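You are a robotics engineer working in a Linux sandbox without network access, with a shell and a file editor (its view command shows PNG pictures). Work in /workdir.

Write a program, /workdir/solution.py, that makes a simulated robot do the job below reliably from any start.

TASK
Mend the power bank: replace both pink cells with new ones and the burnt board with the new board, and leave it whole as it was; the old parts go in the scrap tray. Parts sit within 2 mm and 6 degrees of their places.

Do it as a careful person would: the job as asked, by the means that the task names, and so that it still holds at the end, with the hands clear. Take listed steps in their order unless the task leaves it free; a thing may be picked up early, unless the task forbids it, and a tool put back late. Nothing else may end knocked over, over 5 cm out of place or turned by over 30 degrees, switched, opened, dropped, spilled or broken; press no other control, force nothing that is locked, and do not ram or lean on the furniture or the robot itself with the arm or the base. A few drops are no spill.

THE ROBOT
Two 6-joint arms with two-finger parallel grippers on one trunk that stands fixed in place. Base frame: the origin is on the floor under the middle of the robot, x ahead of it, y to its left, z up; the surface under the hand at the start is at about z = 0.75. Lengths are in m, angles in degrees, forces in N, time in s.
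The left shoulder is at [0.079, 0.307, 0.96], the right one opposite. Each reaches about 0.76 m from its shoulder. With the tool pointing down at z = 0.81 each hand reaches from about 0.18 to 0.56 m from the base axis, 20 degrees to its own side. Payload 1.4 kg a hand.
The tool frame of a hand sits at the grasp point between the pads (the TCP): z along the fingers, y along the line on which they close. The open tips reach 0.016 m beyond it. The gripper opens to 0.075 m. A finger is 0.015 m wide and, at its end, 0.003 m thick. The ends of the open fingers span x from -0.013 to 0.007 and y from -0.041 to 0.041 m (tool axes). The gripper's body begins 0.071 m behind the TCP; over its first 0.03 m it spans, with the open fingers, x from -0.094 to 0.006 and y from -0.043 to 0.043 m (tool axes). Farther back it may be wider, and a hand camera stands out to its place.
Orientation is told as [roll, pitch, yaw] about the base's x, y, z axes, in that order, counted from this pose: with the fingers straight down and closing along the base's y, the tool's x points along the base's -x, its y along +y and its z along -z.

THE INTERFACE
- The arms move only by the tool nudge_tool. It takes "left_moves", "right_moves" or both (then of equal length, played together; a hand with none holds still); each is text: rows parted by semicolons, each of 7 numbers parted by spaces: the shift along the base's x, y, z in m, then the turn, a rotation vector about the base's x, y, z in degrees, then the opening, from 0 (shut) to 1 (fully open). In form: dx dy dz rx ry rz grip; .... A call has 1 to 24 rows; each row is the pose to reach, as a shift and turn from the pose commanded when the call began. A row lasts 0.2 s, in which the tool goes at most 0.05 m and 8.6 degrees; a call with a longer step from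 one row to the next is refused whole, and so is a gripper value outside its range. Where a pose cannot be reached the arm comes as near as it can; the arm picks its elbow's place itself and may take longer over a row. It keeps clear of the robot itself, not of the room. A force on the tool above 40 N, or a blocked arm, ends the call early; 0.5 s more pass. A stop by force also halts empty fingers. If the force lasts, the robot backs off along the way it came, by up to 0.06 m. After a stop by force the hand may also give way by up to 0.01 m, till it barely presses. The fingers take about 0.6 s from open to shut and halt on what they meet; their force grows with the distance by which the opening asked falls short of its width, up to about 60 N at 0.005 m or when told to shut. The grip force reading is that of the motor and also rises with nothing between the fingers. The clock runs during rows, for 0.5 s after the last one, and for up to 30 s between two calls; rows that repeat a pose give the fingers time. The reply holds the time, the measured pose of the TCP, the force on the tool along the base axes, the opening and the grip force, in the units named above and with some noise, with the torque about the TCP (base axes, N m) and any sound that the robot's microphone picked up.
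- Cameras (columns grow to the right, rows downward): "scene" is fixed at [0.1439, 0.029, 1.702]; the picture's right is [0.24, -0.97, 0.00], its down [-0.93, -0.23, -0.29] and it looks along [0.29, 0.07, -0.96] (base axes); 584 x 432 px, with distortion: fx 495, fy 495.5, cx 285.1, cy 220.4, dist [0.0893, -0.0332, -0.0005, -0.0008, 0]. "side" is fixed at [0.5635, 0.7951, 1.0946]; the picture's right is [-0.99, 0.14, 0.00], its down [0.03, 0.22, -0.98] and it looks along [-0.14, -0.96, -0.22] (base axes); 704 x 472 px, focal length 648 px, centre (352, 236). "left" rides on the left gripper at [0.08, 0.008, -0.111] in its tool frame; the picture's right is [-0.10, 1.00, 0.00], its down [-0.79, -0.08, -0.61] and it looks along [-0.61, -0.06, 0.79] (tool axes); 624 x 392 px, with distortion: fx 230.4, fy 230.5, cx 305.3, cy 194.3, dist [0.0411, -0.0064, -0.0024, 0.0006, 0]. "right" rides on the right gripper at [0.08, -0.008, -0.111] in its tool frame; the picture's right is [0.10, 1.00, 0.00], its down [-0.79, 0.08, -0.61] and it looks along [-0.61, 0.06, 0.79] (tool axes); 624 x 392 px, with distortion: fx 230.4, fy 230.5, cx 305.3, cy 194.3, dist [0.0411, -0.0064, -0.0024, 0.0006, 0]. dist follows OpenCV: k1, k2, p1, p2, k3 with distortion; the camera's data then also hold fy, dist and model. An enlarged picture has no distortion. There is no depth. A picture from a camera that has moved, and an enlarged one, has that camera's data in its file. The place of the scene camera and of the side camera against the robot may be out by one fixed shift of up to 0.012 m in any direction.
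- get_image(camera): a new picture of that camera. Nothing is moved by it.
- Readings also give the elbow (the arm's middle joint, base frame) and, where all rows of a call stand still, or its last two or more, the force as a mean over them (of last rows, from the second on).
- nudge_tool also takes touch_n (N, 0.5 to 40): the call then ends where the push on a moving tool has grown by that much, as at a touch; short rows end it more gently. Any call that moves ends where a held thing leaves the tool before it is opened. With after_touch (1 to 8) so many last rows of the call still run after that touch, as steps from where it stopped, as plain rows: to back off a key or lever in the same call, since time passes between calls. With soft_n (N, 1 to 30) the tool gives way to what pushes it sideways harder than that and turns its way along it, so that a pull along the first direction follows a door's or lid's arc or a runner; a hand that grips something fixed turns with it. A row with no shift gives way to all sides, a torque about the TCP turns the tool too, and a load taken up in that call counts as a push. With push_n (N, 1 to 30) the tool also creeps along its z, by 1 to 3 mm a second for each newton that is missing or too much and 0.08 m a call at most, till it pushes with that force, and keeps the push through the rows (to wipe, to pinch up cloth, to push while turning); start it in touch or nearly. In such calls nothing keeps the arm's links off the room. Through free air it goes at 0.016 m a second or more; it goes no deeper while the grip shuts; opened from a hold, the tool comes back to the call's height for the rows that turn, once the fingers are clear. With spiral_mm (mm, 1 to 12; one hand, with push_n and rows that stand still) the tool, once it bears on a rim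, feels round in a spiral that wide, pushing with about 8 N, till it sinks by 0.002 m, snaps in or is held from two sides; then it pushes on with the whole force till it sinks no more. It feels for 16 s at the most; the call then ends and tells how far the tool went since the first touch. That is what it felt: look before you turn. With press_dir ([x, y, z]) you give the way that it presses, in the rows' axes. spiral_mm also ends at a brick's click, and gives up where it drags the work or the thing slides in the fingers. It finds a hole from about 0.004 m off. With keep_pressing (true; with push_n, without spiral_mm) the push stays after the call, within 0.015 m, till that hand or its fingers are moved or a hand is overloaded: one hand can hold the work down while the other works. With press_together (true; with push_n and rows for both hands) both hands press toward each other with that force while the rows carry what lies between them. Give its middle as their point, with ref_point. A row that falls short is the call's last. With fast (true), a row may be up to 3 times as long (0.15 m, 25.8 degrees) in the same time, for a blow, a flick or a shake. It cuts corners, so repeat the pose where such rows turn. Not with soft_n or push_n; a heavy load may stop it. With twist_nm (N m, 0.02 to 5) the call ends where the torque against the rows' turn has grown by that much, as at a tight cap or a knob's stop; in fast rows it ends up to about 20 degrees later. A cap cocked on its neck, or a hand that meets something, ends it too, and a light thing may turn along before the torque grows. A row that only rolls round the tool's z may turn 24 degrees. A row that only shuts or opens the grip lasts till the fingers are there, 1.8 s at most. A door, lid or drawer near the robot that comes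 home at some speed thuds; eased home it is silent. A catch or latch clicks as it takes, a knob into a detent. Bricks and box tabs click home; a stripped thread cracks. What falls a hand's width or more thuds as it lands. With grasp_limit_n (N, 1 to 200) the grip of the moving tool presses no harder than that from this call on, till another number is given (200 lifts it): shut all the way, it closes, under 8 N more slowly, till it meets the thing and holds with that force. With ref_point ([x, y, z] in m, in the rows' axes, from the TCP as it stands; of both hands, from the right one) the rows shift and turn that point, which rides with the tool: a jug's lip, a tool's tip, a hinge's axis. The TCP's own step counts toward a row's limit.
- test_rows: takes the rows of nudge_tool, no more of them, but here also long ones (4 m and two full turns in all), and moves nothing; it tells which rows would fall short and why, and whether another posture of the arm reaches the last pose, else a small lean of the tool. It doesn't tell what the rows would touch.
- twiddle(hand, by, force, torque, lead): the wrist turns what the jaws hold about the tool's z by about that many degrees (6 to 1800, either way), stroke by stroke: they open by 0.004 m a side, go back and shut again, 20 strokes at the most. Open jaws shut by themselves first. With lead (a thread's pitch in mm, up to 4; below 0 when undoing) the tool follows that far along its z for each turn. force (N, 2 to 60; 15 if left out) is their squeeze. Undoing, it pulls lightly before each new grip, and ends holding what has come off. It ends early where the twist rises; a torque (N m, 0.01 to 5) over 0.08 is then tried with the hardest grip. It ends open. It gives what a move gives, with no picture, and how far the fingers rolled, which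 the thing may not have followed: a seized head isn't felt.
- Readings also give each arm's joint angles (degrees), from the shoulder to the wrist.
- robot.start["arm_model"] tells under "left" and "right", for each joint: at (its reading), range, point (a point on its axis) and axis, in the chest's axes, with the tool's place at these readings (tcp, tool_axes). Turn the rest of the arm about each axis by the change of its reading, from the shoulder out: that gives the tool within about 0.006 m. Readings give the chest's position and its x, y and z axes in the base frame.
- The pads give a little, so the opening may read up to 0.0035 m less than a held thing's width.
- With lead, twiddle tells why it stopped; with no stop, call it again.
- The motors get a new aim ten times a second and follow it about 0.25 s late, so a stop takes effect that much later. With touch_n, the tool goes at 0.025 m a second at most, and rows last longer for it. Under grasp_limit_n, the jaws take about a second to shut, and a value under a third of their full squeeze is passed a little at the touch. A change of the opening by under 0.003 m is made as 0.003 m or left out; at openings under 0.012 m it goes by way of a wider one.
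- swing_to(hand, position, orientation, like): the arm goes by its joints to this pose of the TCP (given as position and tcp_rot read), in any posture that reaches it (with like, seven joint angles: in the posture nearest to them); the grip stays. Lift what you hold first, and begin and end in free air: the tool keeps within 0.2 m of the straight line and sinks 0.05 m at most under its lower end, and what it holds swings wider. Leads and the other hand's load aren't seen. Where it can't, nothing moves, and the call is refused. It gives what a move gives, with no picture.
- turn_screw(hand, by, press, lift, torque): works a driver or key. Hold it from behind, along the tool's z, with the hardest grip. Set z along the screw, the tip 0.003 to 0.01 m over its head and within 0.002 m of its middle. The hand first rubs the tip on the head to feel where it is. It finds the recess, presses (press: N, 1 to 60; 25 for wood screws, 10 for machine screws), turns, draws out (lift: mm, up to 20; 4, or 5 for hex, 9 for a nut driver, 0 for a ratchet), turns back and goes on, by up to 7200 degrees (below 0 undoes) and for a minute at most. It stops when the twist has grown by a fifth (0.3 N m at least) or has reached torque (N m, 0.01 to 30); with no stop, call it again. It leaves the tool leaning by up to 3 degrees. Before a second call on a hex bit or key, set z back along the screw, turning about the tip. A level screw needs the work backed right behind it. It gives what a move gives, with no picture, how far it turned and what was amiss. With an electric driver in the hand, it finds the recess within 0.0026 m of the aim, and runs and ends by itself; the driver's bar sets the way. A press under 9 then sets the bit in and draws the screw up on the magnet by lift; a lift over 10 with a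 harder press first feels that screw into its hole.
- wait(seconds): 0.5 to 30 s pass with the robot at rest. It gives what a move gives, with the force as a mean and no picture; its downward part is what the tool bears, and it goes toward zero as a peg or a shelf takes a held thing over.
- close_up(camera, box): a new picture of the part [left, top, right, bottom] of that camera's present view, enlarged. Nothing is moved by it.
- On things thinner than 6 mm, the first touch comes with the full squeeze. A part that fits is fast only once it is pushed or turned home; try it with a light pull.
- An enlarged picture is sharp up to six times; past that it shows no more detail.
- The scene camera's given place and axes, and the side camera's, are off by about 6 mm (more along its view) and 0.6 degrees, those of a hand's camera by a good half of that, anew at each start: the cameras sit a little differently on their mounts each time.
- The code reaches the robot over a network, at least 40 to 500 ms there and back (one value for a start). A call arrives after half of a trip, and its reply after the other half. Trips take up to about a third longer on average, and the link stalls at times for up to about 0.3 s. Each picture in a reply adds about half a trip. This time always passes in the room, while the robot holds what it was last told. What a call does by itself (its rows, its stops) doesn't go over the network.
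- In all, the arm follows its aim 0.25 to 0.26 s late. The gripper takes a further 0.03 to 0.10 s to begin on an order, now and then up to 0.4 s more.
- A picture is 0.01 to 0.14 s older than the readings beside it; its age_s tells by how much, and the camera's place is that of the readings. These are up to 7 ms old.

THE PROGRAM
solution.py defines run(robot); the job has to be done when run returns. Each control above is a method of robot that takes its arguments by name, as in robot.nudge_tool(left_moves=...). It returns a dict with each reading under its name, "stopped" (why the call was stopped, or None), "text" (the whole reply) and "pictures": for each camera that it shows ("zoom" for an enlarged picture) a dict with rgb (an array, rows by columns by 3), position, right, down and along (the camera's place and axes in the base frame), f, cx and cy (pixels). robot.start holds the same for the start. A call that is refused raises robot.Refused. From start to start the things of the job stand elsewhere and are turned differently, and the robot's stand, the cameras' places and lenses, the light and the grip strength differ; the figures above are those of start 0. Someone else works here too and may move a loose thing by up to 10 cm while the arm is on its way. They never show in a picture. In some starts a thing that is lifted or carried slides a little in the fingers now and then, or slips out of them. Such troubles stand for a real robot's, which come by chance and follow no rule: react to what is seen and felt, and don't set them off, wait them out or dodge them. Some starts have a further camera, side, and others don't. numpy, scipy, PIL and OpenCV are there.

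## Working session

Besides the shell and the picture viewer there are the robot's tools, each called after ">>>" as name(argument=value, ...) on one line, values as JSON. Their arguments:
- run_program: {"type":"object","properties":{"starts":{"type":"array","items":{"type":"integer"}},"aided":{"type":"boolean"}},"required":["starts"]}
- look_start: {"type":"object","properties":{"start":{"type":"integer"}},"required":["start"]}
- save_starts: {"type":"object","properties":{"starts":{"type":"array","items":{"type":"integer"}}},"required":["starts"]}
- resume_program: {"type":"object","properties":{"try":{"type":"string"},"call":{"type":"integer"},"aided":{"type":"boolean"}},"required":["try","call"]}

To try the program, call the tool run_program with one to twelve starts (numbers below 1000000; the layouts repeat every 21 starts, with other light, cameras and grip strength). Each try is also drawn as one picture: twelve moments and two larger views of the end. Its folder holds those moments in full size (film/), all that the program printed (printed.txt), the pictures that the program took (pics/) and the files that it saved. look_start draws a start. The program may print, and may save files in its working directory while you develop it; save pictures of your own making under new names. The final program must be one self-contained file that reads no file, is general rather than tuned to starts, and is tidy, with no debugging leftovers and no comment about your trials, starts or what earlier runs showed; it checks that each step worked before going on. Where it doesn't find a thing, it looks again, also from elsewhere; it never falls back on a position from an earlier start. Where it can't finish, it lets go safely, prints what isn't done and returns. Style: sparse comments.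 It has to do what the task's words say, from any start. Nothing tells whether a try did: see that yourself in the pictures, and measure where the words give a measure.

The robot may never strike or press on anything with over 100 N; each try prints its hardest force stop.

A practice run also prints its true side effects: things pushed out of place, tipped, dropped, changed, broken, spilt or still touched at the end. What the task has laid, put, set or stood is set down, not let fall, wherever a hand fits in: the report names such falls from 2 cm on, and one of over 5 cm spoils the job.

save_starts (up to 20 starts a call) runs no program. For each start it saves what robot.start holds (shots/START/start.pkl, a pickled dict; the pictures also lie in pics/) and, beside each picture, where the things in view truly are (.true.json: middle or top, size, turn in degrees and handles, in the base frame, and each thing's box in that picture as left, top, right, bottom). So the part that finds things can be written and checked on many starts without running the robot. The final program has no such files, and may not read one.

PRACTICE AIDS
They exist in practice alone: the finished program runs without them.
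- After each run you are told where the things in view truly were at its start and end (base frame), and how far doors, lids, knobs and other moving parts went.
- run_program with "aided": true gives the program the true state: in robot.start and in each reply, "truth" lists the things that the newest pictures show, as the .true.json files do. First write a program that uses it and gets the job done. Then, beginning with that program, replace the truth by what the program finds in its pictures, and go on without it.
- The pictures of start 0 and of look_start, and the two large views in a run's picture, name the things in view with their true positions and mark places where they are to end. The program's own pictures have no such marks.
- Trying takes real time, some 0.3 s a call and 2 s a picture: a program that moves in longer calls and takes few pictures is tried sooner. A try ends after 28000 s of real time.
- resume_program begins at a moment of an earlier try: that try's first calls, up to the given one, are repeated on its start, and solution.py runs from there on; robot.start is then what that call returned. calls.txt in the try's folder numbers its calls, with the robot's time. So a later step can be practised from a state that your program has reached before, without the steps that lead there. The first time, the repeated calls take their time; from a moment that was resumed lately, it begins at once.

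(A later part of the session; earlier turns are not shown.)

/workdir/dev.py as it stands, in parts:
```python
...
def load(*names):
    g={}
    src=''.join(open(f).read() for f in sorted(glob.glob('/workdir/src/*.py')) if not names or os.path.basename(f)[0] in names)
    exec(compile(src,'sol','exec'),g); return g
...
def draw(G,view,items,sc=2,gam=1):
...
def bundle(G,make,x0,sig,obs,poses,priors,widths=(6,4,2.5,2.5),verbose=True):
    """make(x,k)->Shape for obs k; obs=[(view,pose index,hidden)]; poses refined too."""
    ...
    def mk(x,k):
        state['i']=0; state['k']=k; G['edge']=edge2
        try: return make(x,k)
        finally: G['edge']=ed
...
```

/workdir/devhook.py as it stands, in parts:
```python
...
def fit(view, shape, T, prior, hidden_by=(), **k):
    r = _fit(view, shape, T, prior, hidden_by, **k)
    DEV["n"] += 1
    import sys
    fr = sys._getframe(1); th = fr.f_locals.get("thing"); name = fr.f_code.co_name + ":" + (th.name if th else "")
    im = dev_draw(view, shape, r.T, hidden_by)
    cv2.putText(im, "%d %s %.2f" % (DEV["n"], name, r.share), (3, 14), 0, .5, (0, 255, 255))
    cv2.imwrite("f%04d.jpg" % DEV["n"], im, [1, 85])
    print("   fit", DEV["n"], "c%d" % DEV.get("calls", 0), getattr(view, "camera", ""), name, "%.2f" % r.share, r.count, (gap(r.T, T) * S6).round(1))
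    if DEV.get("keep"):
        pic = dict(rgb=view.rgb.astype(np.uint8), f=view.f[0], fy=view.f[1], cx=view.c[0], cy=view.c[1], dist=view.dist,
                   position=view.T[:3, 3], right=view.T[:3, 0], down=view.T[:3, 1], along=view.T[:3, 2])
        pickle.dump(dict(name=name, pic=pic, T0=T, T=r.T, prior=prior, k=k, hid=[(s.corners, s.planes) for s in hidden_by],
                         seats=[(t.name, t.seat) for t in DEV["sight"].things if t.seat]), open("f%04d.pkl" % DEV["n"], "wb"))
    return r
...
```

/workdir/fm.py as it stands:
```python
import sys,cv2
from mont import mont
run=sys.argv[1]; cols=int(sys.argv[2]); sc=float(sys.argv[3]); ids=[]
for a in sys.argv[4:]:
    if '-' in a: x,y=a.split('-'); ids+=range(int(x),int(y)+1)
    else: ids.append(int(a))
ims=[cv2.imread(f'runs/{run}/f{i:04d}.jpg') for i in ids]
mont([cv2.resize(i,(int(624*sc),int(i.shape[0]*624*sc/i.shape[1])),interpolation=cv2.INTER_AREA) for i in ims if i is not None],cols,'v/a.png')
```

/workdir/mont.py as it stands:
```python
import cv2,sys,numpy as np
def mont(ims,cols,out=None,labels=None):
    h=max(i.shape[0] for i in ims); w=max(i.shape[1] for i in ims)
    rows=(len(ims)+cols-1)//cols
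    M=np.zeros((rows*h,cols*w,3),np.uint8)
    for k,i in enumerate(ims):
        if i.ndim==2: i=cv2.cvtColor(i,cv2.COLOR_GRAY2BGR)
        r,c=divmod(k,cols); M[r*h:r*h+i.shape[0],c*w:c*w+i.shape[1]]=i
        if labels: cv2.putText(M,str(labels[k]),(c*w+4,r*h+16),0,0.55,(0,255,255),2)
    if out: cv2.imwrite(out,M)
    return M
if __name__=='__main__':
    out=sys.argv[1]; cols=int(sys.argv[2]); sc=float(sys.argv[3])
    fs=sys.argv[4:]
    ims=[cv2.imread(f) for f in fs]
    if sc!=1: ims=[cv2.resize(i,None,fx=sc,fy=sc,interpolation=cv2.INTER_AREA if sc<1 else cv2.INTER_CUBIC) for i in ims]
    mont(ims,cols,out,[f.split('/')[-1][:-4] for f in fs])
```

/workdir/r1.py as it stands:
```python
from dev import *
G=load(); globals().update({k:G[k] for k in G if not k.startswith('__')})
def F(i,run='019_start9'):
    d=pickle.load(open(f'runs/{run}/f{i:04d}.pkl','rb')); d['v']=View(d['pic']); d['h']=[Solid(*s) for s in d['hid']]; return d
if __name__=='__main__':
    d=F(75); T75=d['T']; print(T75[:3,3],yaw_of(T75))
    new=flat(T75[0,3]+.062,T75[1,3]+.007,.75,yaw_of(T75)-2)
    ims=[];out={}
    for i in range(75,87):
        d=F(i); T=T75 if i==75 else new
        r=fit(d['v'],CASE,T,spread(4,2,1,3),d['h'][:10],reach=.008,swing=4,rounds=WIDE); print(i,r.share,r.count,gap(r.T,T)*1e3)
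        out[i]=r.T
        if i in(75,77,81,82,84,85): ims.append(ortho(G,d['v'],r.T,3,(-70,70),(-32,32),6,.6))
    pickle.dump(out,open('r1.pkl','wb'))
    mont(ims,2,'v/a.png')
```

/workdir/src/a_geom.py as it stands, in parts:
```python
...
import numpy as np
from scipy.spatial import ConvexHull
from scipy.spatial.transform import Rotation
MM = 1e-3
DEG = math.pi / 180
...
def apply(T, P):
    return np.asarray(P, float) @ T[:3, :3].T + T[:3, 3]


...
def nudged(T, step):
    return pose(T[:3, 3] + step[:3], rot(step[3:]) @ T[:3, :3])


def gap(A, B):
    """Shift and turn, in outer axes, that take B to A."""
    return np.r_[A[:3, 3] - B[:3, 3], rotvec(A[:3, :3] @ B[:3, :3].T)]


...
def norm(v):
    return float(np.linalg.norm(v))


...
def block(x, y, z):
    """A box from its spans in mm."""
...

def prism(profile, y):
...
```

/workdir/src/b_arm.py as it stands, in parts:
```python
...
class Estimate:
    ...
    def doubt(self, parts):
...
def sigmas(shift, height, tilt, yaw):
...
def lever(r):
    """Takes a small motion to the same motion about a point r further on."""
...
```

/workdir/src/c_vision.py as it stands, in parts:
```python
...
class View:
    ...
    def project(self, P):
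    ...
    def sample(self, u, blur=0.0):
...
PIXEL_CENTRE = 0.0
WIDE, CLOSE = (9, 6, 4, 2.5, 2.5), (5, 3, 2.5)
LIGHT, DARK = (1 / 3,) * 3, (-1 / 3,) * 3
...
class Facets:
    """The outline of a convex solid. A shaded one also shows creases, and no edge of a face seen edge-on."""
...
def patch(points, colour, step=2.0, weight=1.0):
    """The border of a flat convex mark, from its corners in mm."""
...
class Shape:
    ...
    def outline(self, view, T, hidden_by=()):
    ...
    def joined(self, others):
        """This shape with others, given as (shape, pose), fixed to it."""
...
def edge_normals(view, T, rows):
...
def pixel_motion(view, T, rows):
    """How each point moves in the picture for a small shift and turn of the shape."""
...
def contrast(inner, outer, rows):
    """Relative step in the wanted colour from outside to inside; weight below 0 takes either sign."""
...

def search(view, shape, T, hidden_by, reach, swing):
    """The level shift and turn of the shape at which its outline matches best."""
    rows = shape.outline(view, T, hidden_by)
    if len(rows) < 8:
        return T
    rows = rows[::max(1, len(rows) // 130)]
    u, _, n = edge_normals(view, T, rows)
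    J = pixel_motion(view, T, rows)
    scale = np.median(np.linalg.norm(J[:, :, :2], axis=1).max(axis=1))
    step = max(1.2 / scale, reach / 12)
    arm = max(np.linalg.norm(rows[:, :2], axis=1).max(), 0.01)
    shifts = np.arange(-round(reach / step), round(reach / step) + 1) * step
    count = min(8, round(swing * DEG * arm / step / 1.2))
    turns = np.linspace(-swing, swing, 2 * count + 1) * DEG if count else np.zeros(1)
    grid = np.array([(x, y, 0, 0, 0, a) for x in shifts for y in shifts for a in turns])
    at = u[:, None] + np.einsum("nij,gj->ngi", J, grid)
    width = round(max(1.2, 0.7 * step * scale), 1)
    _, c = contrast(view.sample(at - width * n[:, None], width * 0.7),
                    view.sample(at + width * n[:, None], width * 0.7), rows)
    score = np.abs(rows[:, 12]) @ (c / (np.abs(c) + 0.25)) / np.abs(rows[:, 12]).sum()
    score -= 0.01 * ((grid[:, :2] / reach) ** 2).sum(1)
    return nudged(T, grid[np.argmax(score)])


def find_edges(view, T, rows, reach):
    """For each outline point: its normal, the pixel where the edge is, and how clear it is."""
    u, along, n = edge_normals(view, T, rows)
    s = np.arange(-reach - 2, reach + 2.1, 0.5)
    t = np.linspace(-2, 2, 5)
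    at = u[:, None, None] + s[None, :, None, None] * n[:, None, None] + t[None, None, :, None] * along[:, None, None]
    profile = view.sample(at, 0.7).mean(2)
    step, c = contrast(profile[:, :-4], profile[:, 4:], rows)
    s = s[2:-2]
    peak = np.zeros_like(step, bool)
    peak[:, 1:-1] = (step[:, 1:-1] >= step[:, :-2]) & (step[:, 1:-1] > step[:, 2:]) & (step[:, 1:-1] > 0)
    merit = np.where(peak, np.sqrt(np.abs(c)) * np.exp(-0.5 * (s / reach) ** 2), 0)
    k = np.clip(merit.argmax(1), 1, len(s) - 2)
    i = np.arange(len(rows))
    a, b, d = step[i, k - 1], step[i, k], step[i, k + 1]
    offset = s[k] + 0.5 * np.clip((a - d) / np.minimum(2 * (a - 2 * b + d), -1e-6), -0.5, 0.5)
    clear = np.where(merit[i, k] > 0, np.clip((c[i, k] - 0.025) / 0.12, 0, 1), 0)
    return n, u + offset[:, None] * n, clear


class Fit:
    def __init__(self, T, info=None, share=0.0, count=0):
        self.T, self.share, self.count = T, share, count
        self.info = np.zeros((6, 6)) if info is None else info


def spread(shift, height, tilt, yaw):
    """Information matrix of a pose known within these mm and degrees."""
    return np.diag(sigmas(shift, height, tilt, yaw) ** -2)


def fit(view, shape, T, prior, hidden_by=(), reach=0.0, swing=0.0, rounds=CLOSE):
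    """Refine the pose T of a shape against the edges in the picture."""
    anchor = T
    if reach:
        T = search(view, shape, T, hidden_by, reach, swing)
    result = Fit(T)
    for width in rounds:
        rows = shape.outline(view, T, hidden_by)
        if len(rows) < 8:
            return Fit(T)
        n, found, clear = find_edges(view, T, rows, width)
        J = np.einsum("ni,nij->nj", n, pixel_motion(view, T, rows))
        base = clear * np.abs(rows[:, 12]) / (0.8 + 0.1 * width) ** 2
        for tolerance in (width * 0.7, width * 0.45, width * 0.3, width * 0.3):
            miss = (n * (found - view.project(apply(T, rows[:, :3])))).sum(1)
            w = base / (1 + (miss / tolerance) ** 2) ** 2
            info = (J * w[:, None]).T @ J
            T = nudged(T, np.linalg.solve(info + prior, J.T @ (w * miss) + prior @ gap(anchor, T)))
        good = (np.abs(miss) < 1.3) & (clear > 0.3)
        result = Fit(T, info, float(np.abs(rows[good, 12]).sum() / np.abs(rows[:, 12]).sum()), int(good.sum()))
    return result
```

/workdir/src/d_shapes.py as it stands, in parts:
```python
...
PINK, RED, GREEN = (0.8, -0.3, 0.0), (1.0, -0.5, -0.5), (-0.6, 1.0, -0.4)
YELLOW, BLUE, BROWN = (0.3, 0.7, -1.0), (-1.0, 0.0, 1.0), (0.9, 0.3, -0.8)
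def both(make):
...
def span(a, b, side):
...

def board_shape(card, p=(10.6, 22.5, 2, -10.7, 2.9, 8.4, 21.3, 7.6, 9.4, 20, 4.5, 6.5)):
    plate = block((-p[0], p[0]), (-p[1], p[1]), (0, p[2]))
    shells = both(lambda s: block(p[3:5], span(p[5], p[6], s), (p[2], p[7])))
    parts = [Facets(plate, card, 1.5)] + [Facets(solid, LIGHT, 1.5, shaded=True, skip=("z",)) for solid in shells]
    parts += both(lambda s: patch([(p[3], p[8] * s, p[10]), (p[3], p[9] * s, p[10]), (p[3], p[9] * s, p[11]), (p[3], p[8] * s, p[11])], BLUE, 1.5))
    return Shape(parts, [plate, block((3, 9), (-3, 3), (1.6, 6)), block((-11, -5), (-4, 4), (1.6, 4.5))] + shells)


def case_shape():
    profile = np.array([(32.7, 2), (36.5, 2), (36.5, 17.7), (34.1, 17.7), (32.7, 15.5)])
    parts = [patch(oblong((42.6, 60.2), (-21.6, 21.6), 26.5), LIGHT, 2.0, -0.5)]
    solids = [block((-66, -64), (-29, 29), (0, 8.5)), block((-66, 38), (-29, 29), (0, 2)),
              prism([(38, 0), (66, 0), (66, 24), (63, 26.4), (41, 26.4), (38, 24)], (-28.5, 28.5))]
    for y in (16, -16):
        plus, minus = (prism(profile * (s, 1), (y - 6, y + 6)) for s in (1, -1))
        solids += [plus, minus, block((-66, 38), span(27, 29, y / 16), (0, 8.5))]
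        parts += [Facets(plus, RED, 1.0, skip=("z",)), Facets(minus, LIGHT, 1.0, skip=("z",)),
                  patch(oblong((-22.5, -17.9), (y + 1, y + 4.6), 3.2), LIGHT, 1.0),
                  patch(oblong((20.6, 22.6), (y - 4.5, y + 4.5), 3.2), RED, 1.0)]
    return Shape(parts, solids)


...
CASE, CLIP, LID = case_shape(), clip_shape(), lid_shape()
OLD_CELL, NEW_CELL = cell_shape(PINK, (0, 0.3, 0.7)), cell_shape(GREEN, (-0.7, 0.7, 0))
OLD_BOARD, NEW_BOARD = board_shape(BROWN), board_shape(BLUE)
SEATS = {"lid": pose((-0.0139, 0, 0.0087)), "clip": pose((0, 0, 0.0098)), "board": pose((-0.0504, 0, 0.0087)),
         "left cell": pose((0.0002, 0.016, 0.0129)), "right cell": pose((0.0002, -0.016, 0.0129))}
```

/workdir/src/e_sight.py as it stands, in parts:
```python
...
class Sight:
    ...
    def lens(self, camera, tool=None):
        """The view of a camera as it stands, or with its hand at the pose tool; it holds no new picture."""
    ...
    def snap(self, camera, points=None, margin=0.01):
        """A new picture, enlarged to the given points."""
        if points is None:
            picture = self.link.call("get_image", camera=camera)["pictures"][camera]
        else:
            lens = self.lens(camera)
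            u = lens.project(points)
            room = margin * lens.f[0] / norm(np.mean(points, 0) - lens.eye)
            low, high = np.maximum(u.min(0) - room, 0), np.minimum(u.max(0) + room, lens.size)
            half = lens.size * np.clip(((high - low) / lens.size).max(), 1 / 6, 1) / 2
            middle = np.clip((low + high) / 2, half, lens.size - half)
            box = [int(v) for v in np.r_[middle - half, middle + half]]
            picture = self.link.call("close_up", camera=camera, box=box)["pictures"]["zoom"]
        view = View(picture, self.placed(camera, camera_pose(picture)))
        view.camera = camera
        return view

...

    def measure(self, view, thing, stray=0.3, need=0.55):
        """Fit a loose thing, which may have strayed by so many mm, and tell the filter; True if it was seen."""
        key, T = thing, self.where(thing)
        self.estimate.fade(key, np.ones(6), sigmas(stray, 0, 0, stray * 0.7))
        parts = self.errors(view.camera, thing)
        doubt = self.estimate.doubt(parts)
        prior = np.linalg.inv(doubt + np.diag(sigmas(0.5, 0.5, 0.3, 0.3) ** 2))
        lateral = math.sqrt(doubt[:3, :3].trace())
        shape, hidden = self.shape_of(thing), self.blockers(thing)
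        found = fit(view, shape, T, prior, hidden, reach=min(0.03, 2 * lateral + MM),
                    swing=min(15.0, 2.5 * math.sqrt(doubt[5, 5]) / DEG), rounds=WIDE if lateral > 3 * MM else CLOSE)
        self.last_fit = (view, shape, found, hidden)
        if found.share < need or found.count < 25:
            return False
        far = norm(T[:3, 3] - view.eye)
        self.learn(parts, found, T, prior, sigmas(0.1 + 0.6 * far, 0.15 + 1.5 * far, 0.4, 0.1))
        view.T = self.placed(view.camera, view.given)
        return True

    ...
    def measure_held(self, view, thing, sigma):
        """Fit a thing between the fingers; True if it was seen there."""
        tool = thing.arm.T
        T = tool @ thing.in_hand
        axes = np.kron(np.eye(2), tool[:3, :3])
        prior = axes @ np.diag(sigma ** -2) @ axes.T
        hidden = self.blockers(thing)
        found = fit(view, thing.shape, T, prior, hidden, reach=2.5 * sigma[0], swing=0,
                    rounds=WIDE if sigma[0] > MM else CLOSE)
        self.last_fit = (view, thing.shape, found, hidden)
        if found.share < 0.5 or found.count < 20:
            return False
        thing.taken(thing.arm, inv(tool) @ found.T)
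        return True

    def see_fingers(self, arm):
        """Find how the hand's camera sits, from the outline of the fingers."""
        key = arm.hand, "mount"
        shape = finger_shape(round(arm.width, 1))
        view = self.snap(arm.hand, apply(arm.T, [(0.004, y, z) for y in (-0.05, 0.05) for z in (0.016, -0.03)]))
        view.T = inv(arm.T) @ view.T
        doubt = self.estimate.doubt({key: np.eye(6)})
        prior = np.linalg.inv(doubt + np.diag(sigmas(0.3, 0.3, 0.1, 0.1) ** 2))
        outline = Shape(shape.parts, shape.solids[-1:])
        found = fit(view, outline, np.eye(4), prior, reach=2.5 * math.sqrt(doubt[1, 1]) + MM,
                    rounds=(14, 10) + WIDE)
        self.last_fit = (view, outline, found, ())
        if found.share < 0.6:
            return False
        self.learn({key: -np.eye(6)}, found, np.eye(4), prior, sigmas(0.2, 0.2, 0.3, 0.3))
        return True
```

```bash
cd /workdir && head -40 runs/020_start9/printed.txt | cut -c1-220; grep -n ">>" runs/020_start9/printed.txt; python3 fm.py 020_start9 3 0.95 13 14 17 21 24 25 30 31 32
```

```text
[('power bank case', [0.474, -0.048, 0.763], -94.0, 0), ('new board', [0.439, 0.094, 0.766], -70.0, 0), ('new green cell', [0.559, -0.13, 0.759], 34.0, 0), ('new green cell', [0.282, 0.107, 0.759], -116.0, 158), ('yellow
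   fit 1 c8 left see_fingers: 0.94 124 [ 0.6 -1.  -1.6 -0.1 -0.4  0.1]
   fit 2 c10 left see_fingers: 1.00 84 [-0.  -0.   0.  -0.  -0.3 -0. ]
   fit 3 c12 scene measure:power bank 0.71 226 [-11.6 -12.8  18.   -0.6   0.2   0.1]
   fit 4 c15 left measure:power bank 0.82 257 [ 2.9  5.8  8.6  0.6  0.2 -0.4]
   fit 5 c17 left measure:power bank 0.11 41 [-0.7  3.2 -0.2 -0.3  0.2  0.2]
   fit 6 c19 left measure:power bank 0.62 180 [-0.2  4.3 -5.   1.5  0.9  0.5]
   fit 7 c22 left measure:new board 0.89 158 [ 3.2 -0.7 -4.9  1.   1.6 -0. ]
   fit 8 c24 left measure:new board 0.74 145 [ 0.5 -0.2 -2.2  0.3  0.5 -0. ]
  servo [ 2.1 -3.   0.3  0.   0.1 -0.4]
   fit 9 c26 left measure:new board 0.76 147 [-0.5 -1.4 -0.9  0.2  0.  -0. ]
  servo [-1.  -2.  -0.3  0.1  0.3  0.2]
   fit 10 c28 left measure:new board 0.66 130 [-0.6 -1.8 -0.9  0.1 -0.   0.1]
  servo [ 0.7 -1.8  1.8 -0.2 -0.5  0.2]
   fit 11 c30 left measure:new board 0.55 105 [ 0.1 -0.7 -0.4  0.2  0.1 -0.1]
  servo [ 1.3 -1.3  2.5 -0.1 -0.2 -0.1]
   fit 12 c32 left measure:new board 0.65 128 [-0.1  0.7 -0.7 -0.2 -0.   0.1]
  servo [-0.6 -0.1 -1.6  0.   0.1 -0.2]
   fit 13 c34 left measure:new board 0.63 124 [-0.5 -0.9 -0.5 -0.2 -0.1 -0.1]
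  servo [-0.2  1.5 -0.6 -0.   0.1  0.1]
grip 44.6
   fit 14 c37 left measure_held:new board 0.65 113 [ 0.8  0.1  0.1 -0.5 -0.9 -0.2]
in hand moved [-0.2   0.82 -0.01 -0.57 -0.77  0.42]
   fit 15 c39 left measure:power bank 0.64 153 [-3.2  2.1 -1.9  0.8  0.   2.4]
   fit 16 c41 left measure:power bank 0.77 164 [-0.2  0.1 -1.2  0.3  0.2 -0.1]
  at 25 [-1.37  0.56 26.34  0.21 -0.06  0.02] [-0.06 -0.13  0.08]
   fit 17 c43 left measure:power bank 0.83 148 [ 0.1  0.  -1.4  0.3  0.1  0. ]
  at 12 [-0.16 -1.19 12.59 -0.14 -0.05 -0.13] [ 0.1  -0.2  -0.62]
   fit 18 c45 left measure:power bank 0.84 150 [-0.1 -0.4 -0.6  0.1  0.1 -0. ]
  at 12 [ 0.3  -0.34 12.46  0.1  -0.05 -0.03] [ 0.07 -0.04  0.15]
   fit 19 c47 left measure:power bank 0.84 149 [ 0.6  0.5 -0.8  0.2  0.1 -0.1]
  at 12 [-0.54  0.25 11.36  0.02  0.01  0.45] [-0.16  0.14  0.59]
   fit 20 c49 left measure:power bank 0.83 146 [ 0.2  0.1 -0.5  0.1  0.1 -0.1]
  at 8 [ 0.67 -0.02  9.15  0.15 -0.01  0.26] [-0.03 -0.14  0.17]
   fit 21 c51 left measure:power bank 0.80 174 [ 0.1  0.5 -0.6  0.1 -0.3  0.6]
  at 5 [ 0.77  0.32  4.95 -0.11 -0.13 -0.75] [ 0.07 -0.1  -0.83]
   fit 22 c53 left measure:power bank 0.76 175 [ 0.6  0.2 -0.2  0.  -0.2  0.4]
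  at 2 [-0.56 -0.69  2.01 -0.38 -0.03 -0.32] [ 0.4  -0.05 -0.92]
   fit 23 c55 left measure:power bank 0.76 178 [-1.  -0.5 -0.8  0.2 -0.3 -0.1]
  at 0 [ 0.2   0.49  0.92  0.18 -0.18 -0.11] [0.25 0.19 0.08]
```

View /workdir/v/a.png

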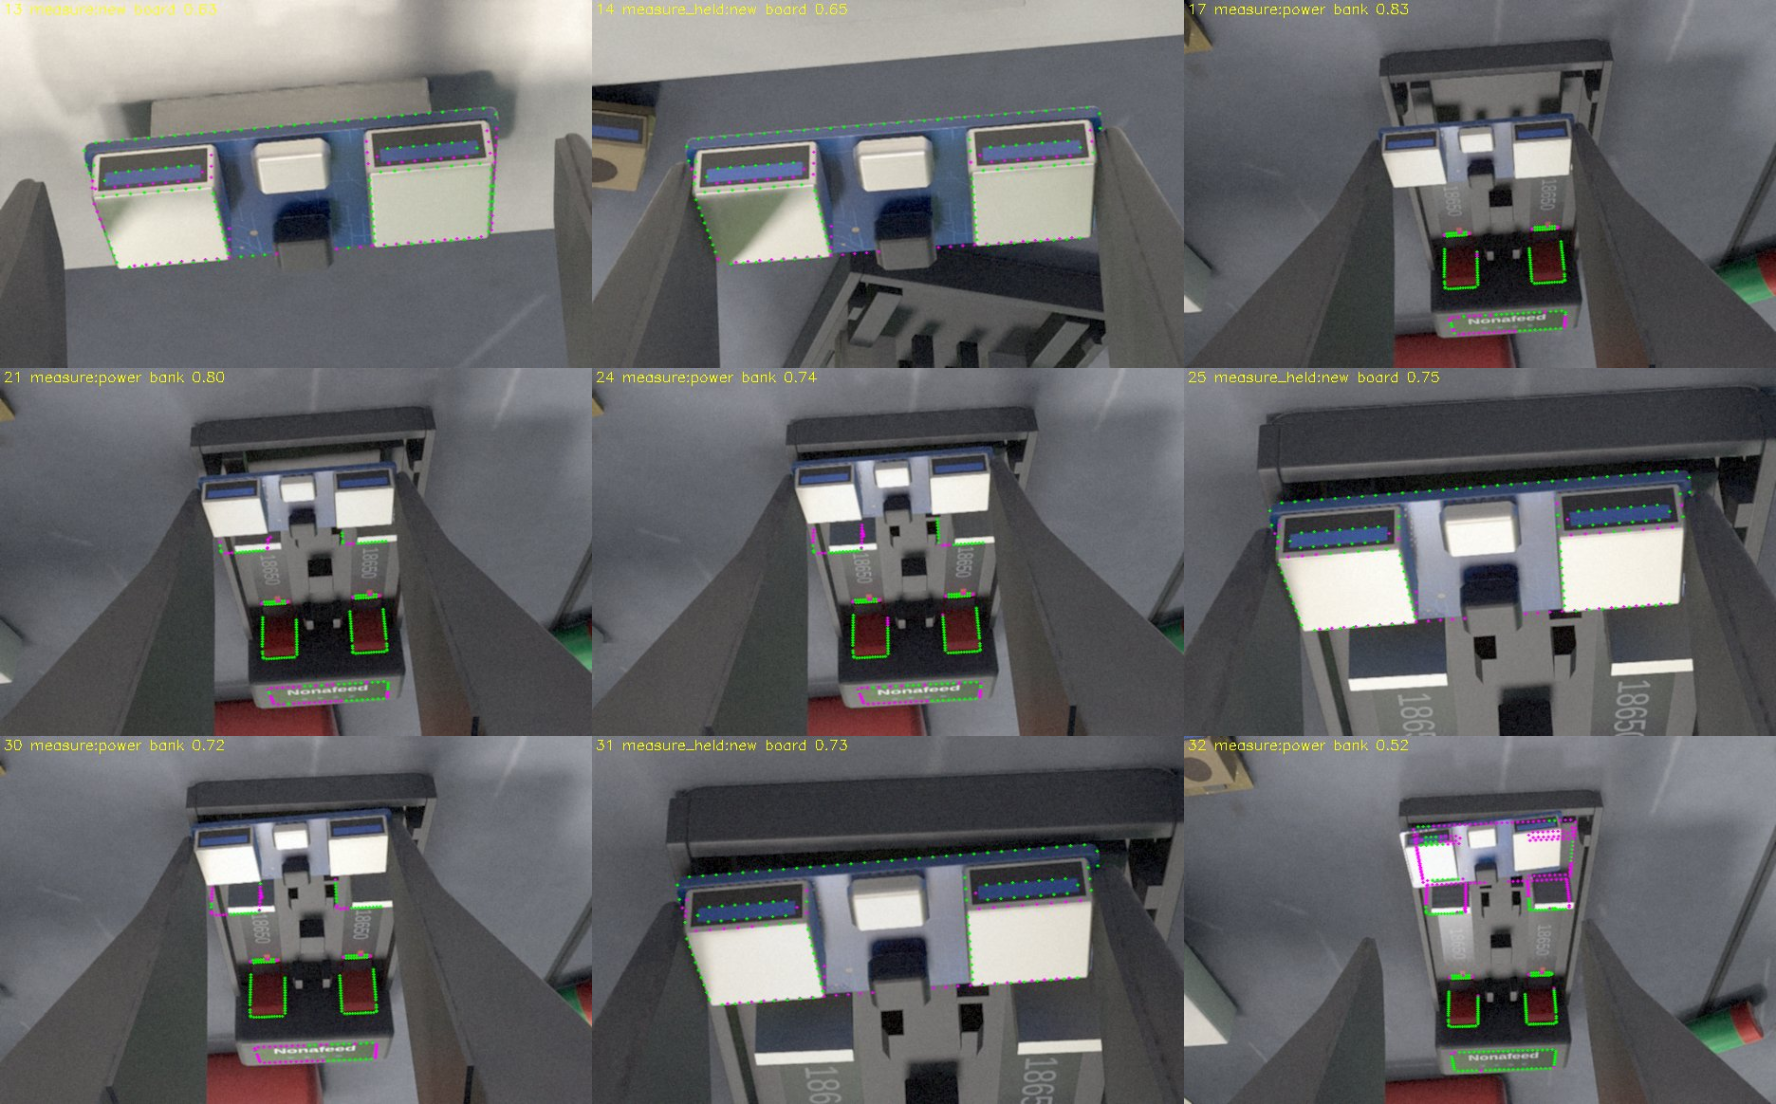

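```bash
cd /workdir
python3 - <<'E'
s=open('/workdir/src/c_vision.py').read()
a=s.index('def search('); b=s.index('def find_edges')
s=s[:a]+'''def search(view, shape, T, hidden_by, reach, swing, count):
    """The few level shifts and turns of the shape at which its outline matches best."""
    rows = shape.outline(view, T, hidden_by)
    if len(rows) < 8:
        return [T]
    rows = rows[np.linspace(0, len(rows) - 1, min(len(rows), 170)).astype(int)]
    centre = apply(T, rows[:, :3]).mean(0)
    u, _, n = edge_normals(view, T, rows)
    J = pixel_motion(view, T, rows)
    pivot = lever(T[:3, 3] - centre)
    scale = view.f[0] / norm(centre - view.eye)
    step = max(1.2 / scale, 0.45 * MM, reach / 10)
    arm = max(np.linalg.norm(apply(T, rows[:, :3]) - centre, axis=1).max(), 0.01)
    shifts = np.arange(-round(reach / step), round(reach / step) + 1) * step
    half = min(9, round(swing * DEG * arm / step / 1.3))
    turns = np.linspace(-swing, swing, 2 * half + 1) * DEG if half else np.zeros(1)
    grid = np.array([(x, y, 0, 0, 0, a) for x in shifts for y in shifts for a in turns]) @ pivot.T
    at = u[:, None] + (J @ grid.T).transpose(0, 2, 1)
    width = round(max(1.2, 0.7 * step * scale), 1)
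    _, c = contrast(view.sample(at - width * n[:, None], width * 0.7),
                    view.sample(at + width * n[:, None], width * 0.7), rows)
    score = (np.abs(rows[:, 12]) @ (c / (np.abs(c) + 0.25))).reshape(len(shifts), len(shifts), -1)
    peaks = np.flatnonzero(score == ndimage.maximum_filter(score, 3))
    return [nudged(T, grid[i]) for i in peaks[np.argsort(-score.ravel()[peaks])[:count]]]


'''+s[b:]
a=s.index('class Fit:')
s=s[:a]+'''class Fit:
    def __init__(self, T, info=None, share=0.0, count=0, merit=-1.0):
        self.T, self.share, self.count, self.merit = T, share, count, merit
        self.info = np.zeros((6, 6)) if info is None else info


def spread(shift, height, tilt, yaw):
    """Information matrix of a pose known within these mm and degrees."""
    return np.diag(sigmas(shift, height, tilt, yaw) ** -2)


def refine(view, shape, T, anchor, prior, hidden_by, rounds):
    """Draw the outline onto the nearest edges, looking for them within so many mm in each round."""
    scale = view.f[0] * MM / norm(T[:3, 3] - view.eye)
    for i, reach in enumerate(rounds):
        if i < 2:
            rows = shape.outline(view, T, hidden_by)
        if len(rows) < 8:
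            return Fit(T)
        width = max(2.5, round(reach * scale))
        n, found, clear = find_edges(view, T, rows, width)
        J = np.einsum("ni,nij->nj", n, pixel_motion(view, T, rows))
        weight = np.abs(rows[:, 12])
        miss = (n * (found - view.project(apply(T, rows[:, :3])))).sum(1)
        step, pull = np.zeros(6), prior @ gap(anchor, T)
        for tolerance in width * np.array([0.9, 0.6, 0.45, 0.4]):
            w = clear * weight / (0.8 + 0.1 * width) ** 2 / (1 + ((miss - J @ step) / tolerance) ** 2) ** 2
            info = (J * w[:, None]).T @ J
            step = np.linalg.solve(info + prior, J.T @ (w * miss) + pull)
        T, miss = nudged(T, step), np.abs(miss - J @ step) / max(1.3, 0.4 * scale)
    good = (miss < 1) & (clear > 0.3)
    merit = (weight * clear / (1 + miss ** 4)).sum() / (weight.sum() + 10)
    return Fit(T, info, float(weight[good].sum() / weight.sum()), int(good.sum()), float(merit))


def fit(view, shape, T, prior, hidden_by=(), reach=3 * MM, swing=3.0):
    """The pose near T at which a shape best matches the edges in the picture."""
    def best(start, reach, swing, rounds):
        starts = search(view, shape, start, hidden_by, reach, swing, 4)
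        return max((refine(view, shape, S, T, prior, hidden_by, rounds) for S in starts), key=lambda f: f.merit)

    if reach <= 4 * MM:
        return best(T, reach, swing, CLOSE)
    rough = best(T, reach, swing, WIDE)
    return max(rough, best(rough.T, 3 * MM, min(swing, 3.0), CLOSE), key=lambda f: f.merit)
'''
s=s.replace("WIDE, CLOSE = (9, 6, 4, 2.5, 2.5), (5, 3, 2.5)","WIDE, CLOSE = (3.5, 2.2, 1.4, 0.8, 0.6), (1.4, 0.9, 0.6)")
open('/workdir/src/c_vision.py','w').write(s)
s=open('/workdir/src/a_geom.py').read()
s=s.replace("from scipy.spatial import ConvexHull","from scipy import ndimage\nfrom scipy.spatial import ConvexHull")
open('/workdir/src/a_geom.py','w').write(s)
s=open('/workdir/src/d_shapes.py').read()
s=s.replace('''        parts += [Facets(plus, RED, 1.0, skip=("z",)), Facets(minus, LIGHT, 1.0, skip=("z",)),''','''        parts += [Facets(plus, RED, 1.2, skip=("z",)), Facets(prism(profile[2:] * (-1, 1), (y - 6, y + 6)), LIGHT, 0.7),''')
open('/workdir/src/d_shapes.py','w').write(s)
E
cat > bench.py <<'E'
from r1 import *
import time
SH={'lid':LID,'clip':CLIP,'b':OLD_BOARD,'c1':OLD_CELL,'c2':OLD_CELL,'new board':NEW_BOARD,'new green cell':NEW_CELL,'pink cell':OLD_CELL}
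def shape(d):
    n=d['name'].split(':')[1]
    if n in SH: return SH[n]
    S=[t for t in d['seats'] if t[1]=='lid'] or d['seats']
    return CASE.joined([(SH[a],SEATS[b]) for a,b in S])
S6=np.array([1e3]*3+[1/DEG]*3)
if __name__=='__main__':
    out=pickle.load(open('r1.pkl','rb')); rng=np.random.default_rng(0); ims=[]
    items=[('019_start9',i) for i in (6,7,9,15,22,23,24,28,36,38,46,48,59,61,62,71,73,75,77,78,82,83,84,86)]+[('020_start9',i) for i in(4,5,6,7,11,15,17,24,30)]
    t0=time.time(); n=0
    for run,i in items:
        d=F(i,run); sh=shape(d); T=d['T']
        if run[2]=='9' and i>75: T=out[i]; d['h']=d['h'][:10]
        R=[]
        for k in range(6):
            T0=nudged(T,rng.normal(size=6)*sigmas(3,2.5,1,2.5)); R.append(fit(d['v'],sh,T0,spread(4,3,1.2,3),d['h'],reach=.01,swing=7)); n+=1
        b=max(R,key=lambda r:r.merit)
        err=[np.abs(d['v'].project(apply(r.T,sh.corners))-d['v'].project(apply(b.T,sh.corners))).max()*norm(T[:3,3]-d['v'].eye)/d['v'].f[0]*1e3 for r in R]
        print(run,i,d['name'][8:],'best %.2f share %.2f'%(b.merit,b.share),np.array([r.merit for r in R]),np.round(err,1),(gap(b.T,T)*S6).round(1))
        if run[2]=='0': ims.append(draw(G,d['v'],[(sh,b.T,d['h'])],1,.6))
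    print((time.time()-t0)/n); mont(ims,3,'v/a.png')
E
python3 bench.py
```

```text
019_start9 6 power bank best 0.86 share 0.93 [0.86 0.86 0.86 0.86 0.86 0.86] [0.1 0.2 0.  0.3 0.  0.3] [ 0.   0.6  2.2  0.3 -0.3  0.1]
019_start9 7 power bank best 0.91 share 0.97 [0.91 0.53 0.49 0.91 0.91 0.56] [ 0.   7.3  7.3  0.   0.  32.8] [ 1.5 -7.9  7.9 -0.7  0.3 -0.1]
019_start9 9 power bank best 0.86 share 0.89 [0.86 0.86 0.86 0.86 0.86 0.86] [0.  0.  0.1 0.  0.  0. ] [-1.  -1.8  2.4 -0.3  0.1 -0.1]
019_start9 15 power bank best 0.93 share 0.98 [0.93 0.93 0.93 0.93 0.93 0.93] [0.  0.  0.  0.  0.1 0. ] [ 0.1  1.   1.6  0.1  0.1 -0. ]
019_start9 22 lid best 0.95 share 1.00 [0.95 0.95 0.95 0.95 0.95 0.95] [0.  0.  0.  0.  0.  0.1] [ 0.1  1.   1.6  0.2  0.2 -0. ]
019_start9 23 power bank best 0.85 share 0.90 [0.85 0.85 0.85 0.85 0.85 0.85] [0. 0. 0. 0. 0. 0.] [ 0.1  1.6  1.9  0.1  0.2 -0.1]
019_start9 24 power bank best 0.82 share 0.87 [0.82 0.82 0.82 0.82 0.82 0.82] [0. 0. 0. 0. 0. 0.] [-1.5 -2.   2.5  0.2  0.4  0.2]
019_start9 28 power bank best 0.87 share 0.91 [0.87 0.87 0.87 0.87 0.86 0.86] [0.  0.  0.  0.1 0.  0. ] [ 0.1  1.4  1.4 -0.1  0.2 -0.1]
019_start9 36 power bank best 0.87 share 0.91 [0.87 0.87 0.87 0.87 0.87 0.87] [0. 0. 0. 0. 0. 0.] [ 0.   0.8  0.7 -0.5  0.3 -0.2]
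019_start9 38 clip best 0.85 share 0.92 [0.84 0.85 0.84 0.84 0.84 0.84] [0. 0. 0. 0. 0. 0.] [ 0.1  1.   1.4 -0.5  0.5 -0.5]
019_start9 46 power bank best 0.80 share 0.85 [0.8 0.8 0.8 0.8 0.8 0.8] [0.  0.1 0.1 0.1 0.1 0. ] [-0.   0.1  0.1 -0.5  0.2 -0.1]
019_start9 48 power bank best 0.87 share 0.92 [0.86 0.87 0.87 0.86 0.86 0.86] [0.1 0.  0.1 0.1 0.1 0.1] [ 0.2  1.5  0.9 -0.7  0.1  0.1]
019_start9 59 power bank best 0.89 share 0.94 [0.87 0.87 0.87 0.87 0.89 0.87] [0.1 0.1 0.1 0.1 0.  0.1] [ 0.1  0.7  0.4 -0.7 -0.1  0.1]
019_start9 61 power bank best 0.92 share 0.98 [0.92 0.92 0.92 0.92 0.92 0.92] [0.  0.1 0.1 0.  0.  0.1] [ 0.5  1.5  1.3 -0.3  0.1  0. ]
019_start9 62 c1 best 0.88 share 0.98 [0.88 0.88 0.88 0.88 0.88 0.88] [0.2 0.3 0.2 0.4 0.  0.2] [ 0.2  1.6  1.5 -0.4 -0.2  0.1]
019_start9 71 power bank best 0.77 share 0.82 [0.77 0.77 0.77 0.77 0.77 0.77] [0.  0.  0.1 0.1 0.  0. ] [ 0.3  2.5  1.5 -0.1  0.1 -0.1]
019_start9 73 power bank best 0.88 share 0.95 [0.86 0.86 0.86 0.86 0.88 0.86] [0.1 0.1 0.1 0.2 0.  0.1] [-0.   2.6  2.3  0.   0.1 -0.4]
019_start9 75 power bank best 0.89 share 0.94 [0.89 0.88 0.89 0.88 0.89 0.89] [0.  0.2 0.1 0.2 0.1 0.1] [-0.2  1.6  2.7  0.1 -0.  -0.2]
019_start9 77 power bank best 0.85 share 0.92 [0.83 0.83 0.84 0.83 0.85 0.83] [2.  2.1 2.1 0.3 0.  2.2] [-0.1 -0.7 -1.3 -1.   0.1  0. ]
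019_start9 78 power bank best 0.84 share 0.90 [0.84 0.84 0.83 0.84 0.83 0.84] [0.  0.1 0.2 0.  0.1 0.1] [-0.3 -0.1 -0.4 -0.7  0.7 -0.4]
019_start9 82 power bank best 0.92 share 0.98 [0.92 0.92 0.92 0.92 0.92 0.92] [0.1 0.1 0.  0.1 0.1 0.1] [-0.6 -1.7  3.1 -0.  -0.3  0.1]
019_start9 83 power bank best 0.91 share 0.98 [0.91 0.91 0.91 0.91 0.91 0.91] [0.1 0.1 0.  0.  0.1 0.1] [-4.1 -5.4  4.8  0.7  0.4  0.5]
019_start9 84 power bank best 0.91 share 0.96 [0.91 0.91 0.91 0.91 0.91 0.91] [0.  0.1 0.  0.1 0.  0. ] [-0.2 -1.7  1.8 -0.5  0.1  0.2]
019_start9 86 power bank best 0.77 share 0.91 [0.77 0.77 0.77 0.77 0.77 0.77] [0.1 0.1 0.1 0.5 0.2 0. ] [-6.7  0.8  4.4  0.3  0.1  0.2]
020_start9 4 power bank best 0.91 share 0.97 [0.91 0.91 0.91 0.91 0.91 0.91] [0.1 0.1 0.  0.1 0.  0. ] [-0.   0.   0.   0.1  0.2  0. ]
020_start9 5 power bank best 0.85 share 0.92 [0.14 0.15 0.15 0.14 0.15 0.85] [77.4 58.7 59.5 54.8 55.2  0. ] [ 12.  -10.3   6.2   0.2   0.    0. ]
020_start9 6 power bank best 0.85 share 0.93 [0.84 0.84 0.84 0.85 0.84 0.85] [0.  0.1 0.  0.  0.  0.1] [-0.1 -0.8 -1.5  0.   1.  -0.3]
020_start9 7 new board best 0.85 share 0.95 [0.84 0.84 0.85 0.84 0.84 0.84] [0.  0.1 0.  0.1 0.  0.1] [ 0.1 -0.4 -0.5 -0.3  0.4 -0.3]
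020_start9 11 new board best 0.68 share 0.76 [0.68 0.68 0.68 0.68 0.68 0.67] [0. 0. 0. 0. 0. 0.] [ 0.1 -0.1  0.4 -2.4 -1.   0.1]
020_start9 15 power bank best 0.88 share 0.95 [0.87 0.87 0.87 0.88 0.87 0.87] [0.1 0.1 0.1 0.  0.1 0.1] [ 1.3 -0.5 -0.3  0.1  1.2 -2.5]
020_start9 17 power bank best 0.78 share 0.88 [0.77 0.78 0.78 0.78 0.78 0.78] [0.8 1.3 0.  1.3 0.9 4. ] [ 1.2 -0.1  0.3  0.6  0.6 -2. ]
020_start9 24 power bank best 0.82 share 0.90 [0.82 0.82 0.82 0.82 0.82 0.78] [0.  0.  0.  0.  0.  0.6] [ 1.8  0.  -0.  -0.   1.4 -3.2]
020_start9 30 power bank best 0.83 share 0.89 [0.83 0.82 0.83 0.83 0.82 0.83] [0. 0. 0. 0. 0. 0.] [ 1.7 -0.9 -0.5 -0.2  1.3 -3.2]
0.33934581520581486
```

View /workdir/v/a.png

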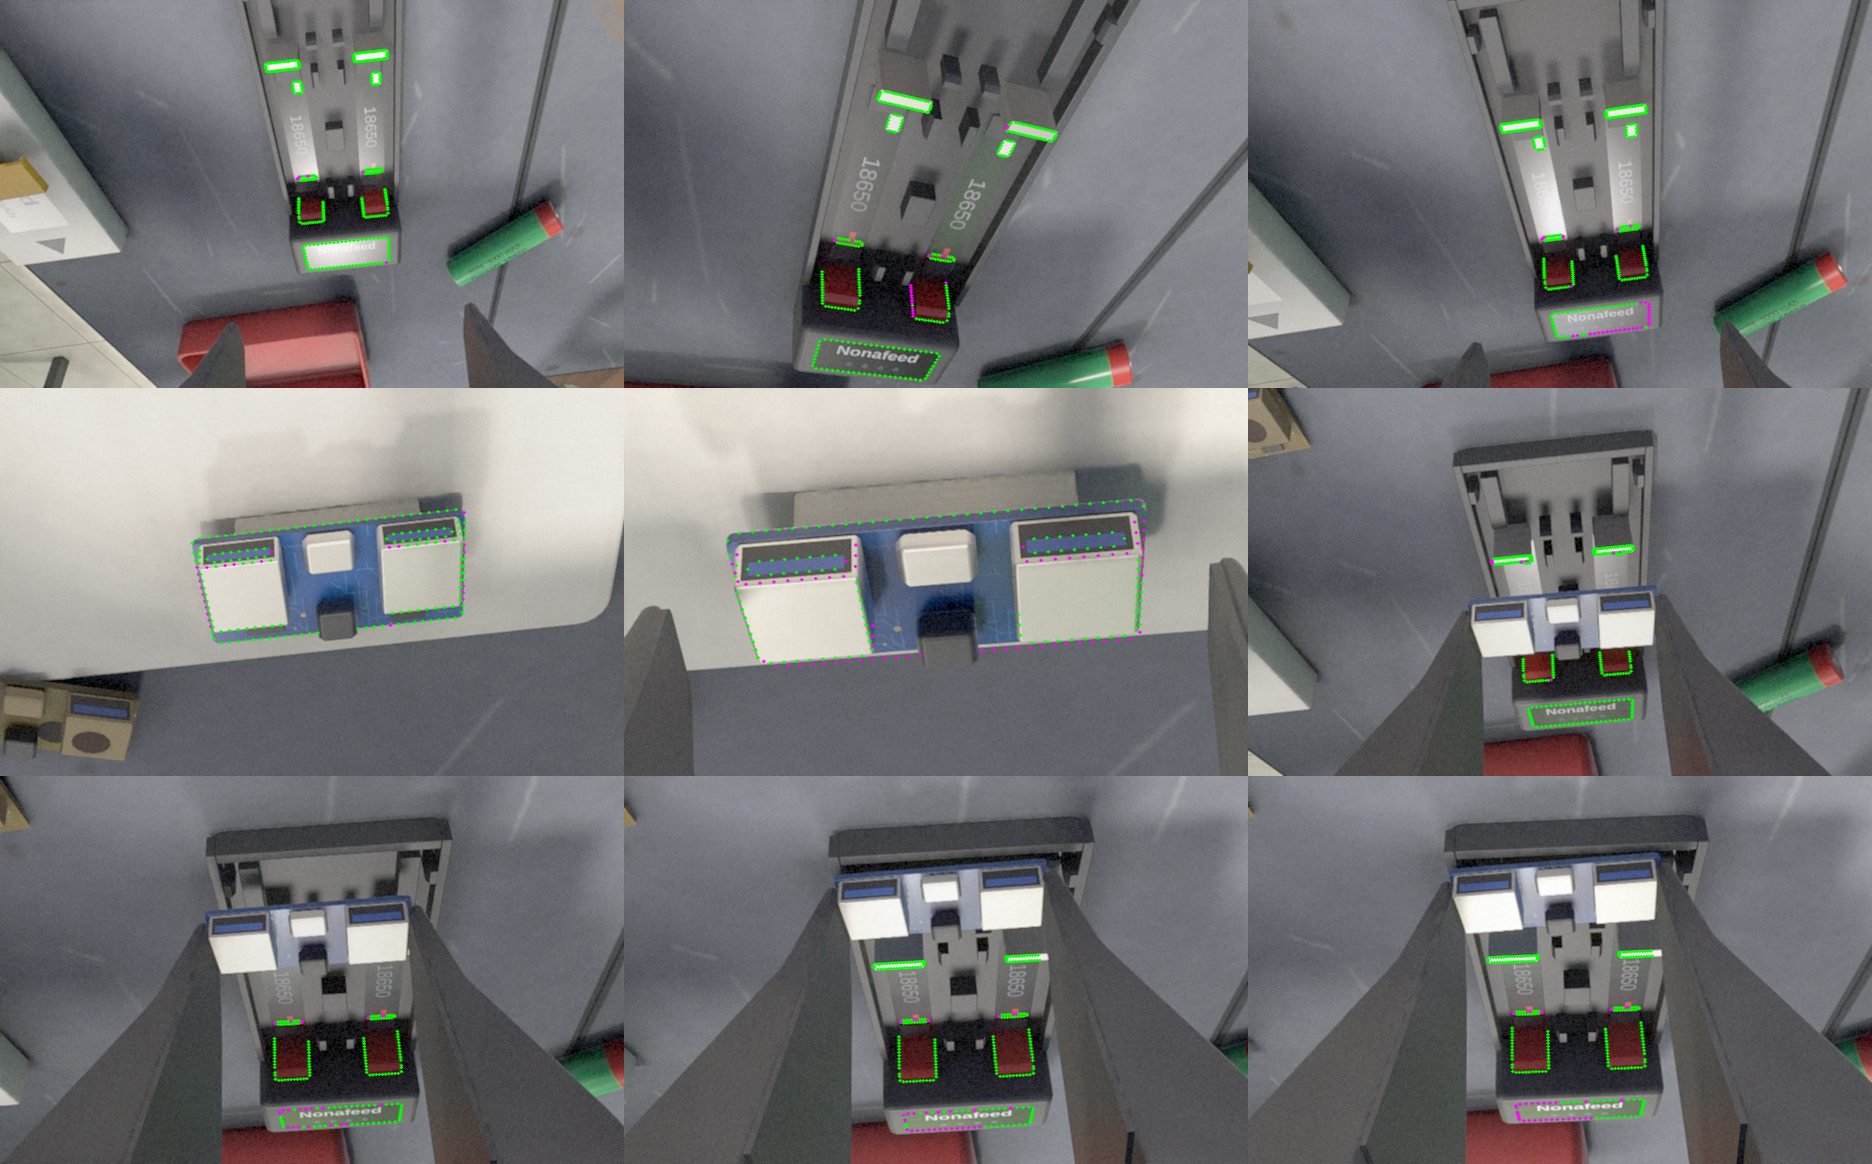

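```bash
cd /workdir && python3 - <<'E'
s=open('/workdir/src/d_shapes.py').read()
a=s.index('def board_shape'); b=s.index('def case_shape')
s=s[:a]+'''def board_shape(card, p=(10.6, 22.5, 1.8, -10.9, 2.9, 8.5, 21.3, 7.6, 9, 20.8, 2.6, 6.9)):
    plate = block((-p[0], p[0]), (-p[1], p[1]), (0, p[2]))
    shells = both(lambda s: block(p[3:5], span(p[5], p[6], s), (p[2], p[7])))
    parts = [Facets(plate, card, 1.5)] + [Facets(solid, LIGHT, 1.5, skip=("z", "x")) for solid in shells]
    parts += both(lambda s: patch([(p[3], p[8] * s, p[10]), (p[3], p[9] * s, p[10]), (p[3], p[9] * s, p[11]), (p[3], p[8] * s, p[11])], DARK, 1.5))
    return Shape(parts, [plate, block((3, 10), (-3.5, 3.5), (1.6, 6)), block((-11, -5), (-4, 4), (1.6, 4.5))] + shells)


'''+s[b:]
open('/workdir/src/d_shapes.py','w').write(s)
s=open('/workdir/src/e_sight.py').read()
s=s.replace('''reach=min(0.03, 2 * lateral + MM),
                    swing=min(15.0, 2.5 * math.sqrt(doubt[5, 5]) / DEG), rounds=WIDE if lateral > 3 * MM else CLOSE)''','''reach=min(0.035, 2.5 * lateral + 2 * MM),
                    swing=min(15.0, 2.5 * math.sqrt(doubt[5, 5]) / DEG + 1.5))''')
s=s.replace('''reach=2.5 * sigma[0], swing=0,
                    rounds=WIDE if sigma[0] > MM else CLOSE)''','''reach=2.5 * sigma[0], swing=0)''')
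s=s.replace('''reach=2.5 * math.sqrt(doubt[1, 1]) + MM,
                    rounds=(14, 10) + WIDE)''','''reach=2.5 * math.sqrt(doubt[1, 1]) + 2 * MM, swing=0)''')
s=s.replace("found.share < need or","found.merit < need or").replace("need=0.55","need=0.6")
s=s.replace('''            half = lens.size * np.clip(((high - low) / lens.size).max(), 1 / 6, 1) / 2''','''            least = max(1 / 6, 0.18 * MM * room / margin)
            half = lens.size * np.clip(((high - low) / lens.size).max(), least, 1) / 2''')
open('/workdir/src/e_sight.py','w').write(s)
s=open('/workdir/devhook.py').read()
s=s.replace('"%.2f" % r.share','"%.2f" % r.merit').replace('name, r.share)','name, r.merit)')
s=s.replace('(gap(r.T, T) * S6).round(1))','(gap(r.T, T) * S6).round(1), "chi %.1f" % math.sqrt(gap(r.T, T) @ prior @ gap(r.T, T)))')
open('/workdir/devhook.py','w').write(s)
E
cat > r5.py <<'E'
from r1 import *
D=[F(i,'020_start9') for i in (7,8,9,11,13,14,25,31)]+[F(47),F(49)]
x0=np.array(board_shape.__defaults__[0]); mk=lambda x,k:board_shape(BLUE if k<8 else BROWN,tuple(x))
poses=[fit(d['v'],mk(x0,k),d['T'],spread(3,3,1,3),d['h']).T for k,d in enumerate(D)]
sig=np.ones(len(x0))*.7; sig[1]=.1; sig[2]=.2
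x,sd,poses=bundle(G,mk,x0,sig,[(d['v'],j,d['h']) for j,d in enumerate(D)],poses,[spread(5,3,.7,3)]*len(D),widths=(8,6,4,3,3))
print(x.round(1).tolist(),sd.round(1))
mont([draw(G,d['v'],[(mk(x,k),T,d['h'])],1,.8) for k,(d,T) in enumerate(zip(D,poses))][1:],3,'v/a.png')
print([round(fit(d['v'],mk(x,k),poses[k],spread(3,3,1,3),d['h']).merit,2) for k,d in enumerate(D)])
E
python3 r5.py
```

```text
w 8 median miss 0.47 1276
w 6 median miss 0.22 1262
w 4 median miss 0.20 1253
w 3 median miss 0.17 1246
w 3 median miss 0.16 1244
[10.4, 22.5, 2.1, -10.7, 2.5, 8.3, 21.1, 8.1, 8.9, 20.7, 2.4, 7.1] [0.1 0.1 0.1 0.2 0.2 0.  0.1 0.1 0.  0.1 0.1 0.1]
[0.88, 0.86, 0.83, 0.73, 0.71, 0.74, 0.77, 0.76, 0.65, 0.85]
```

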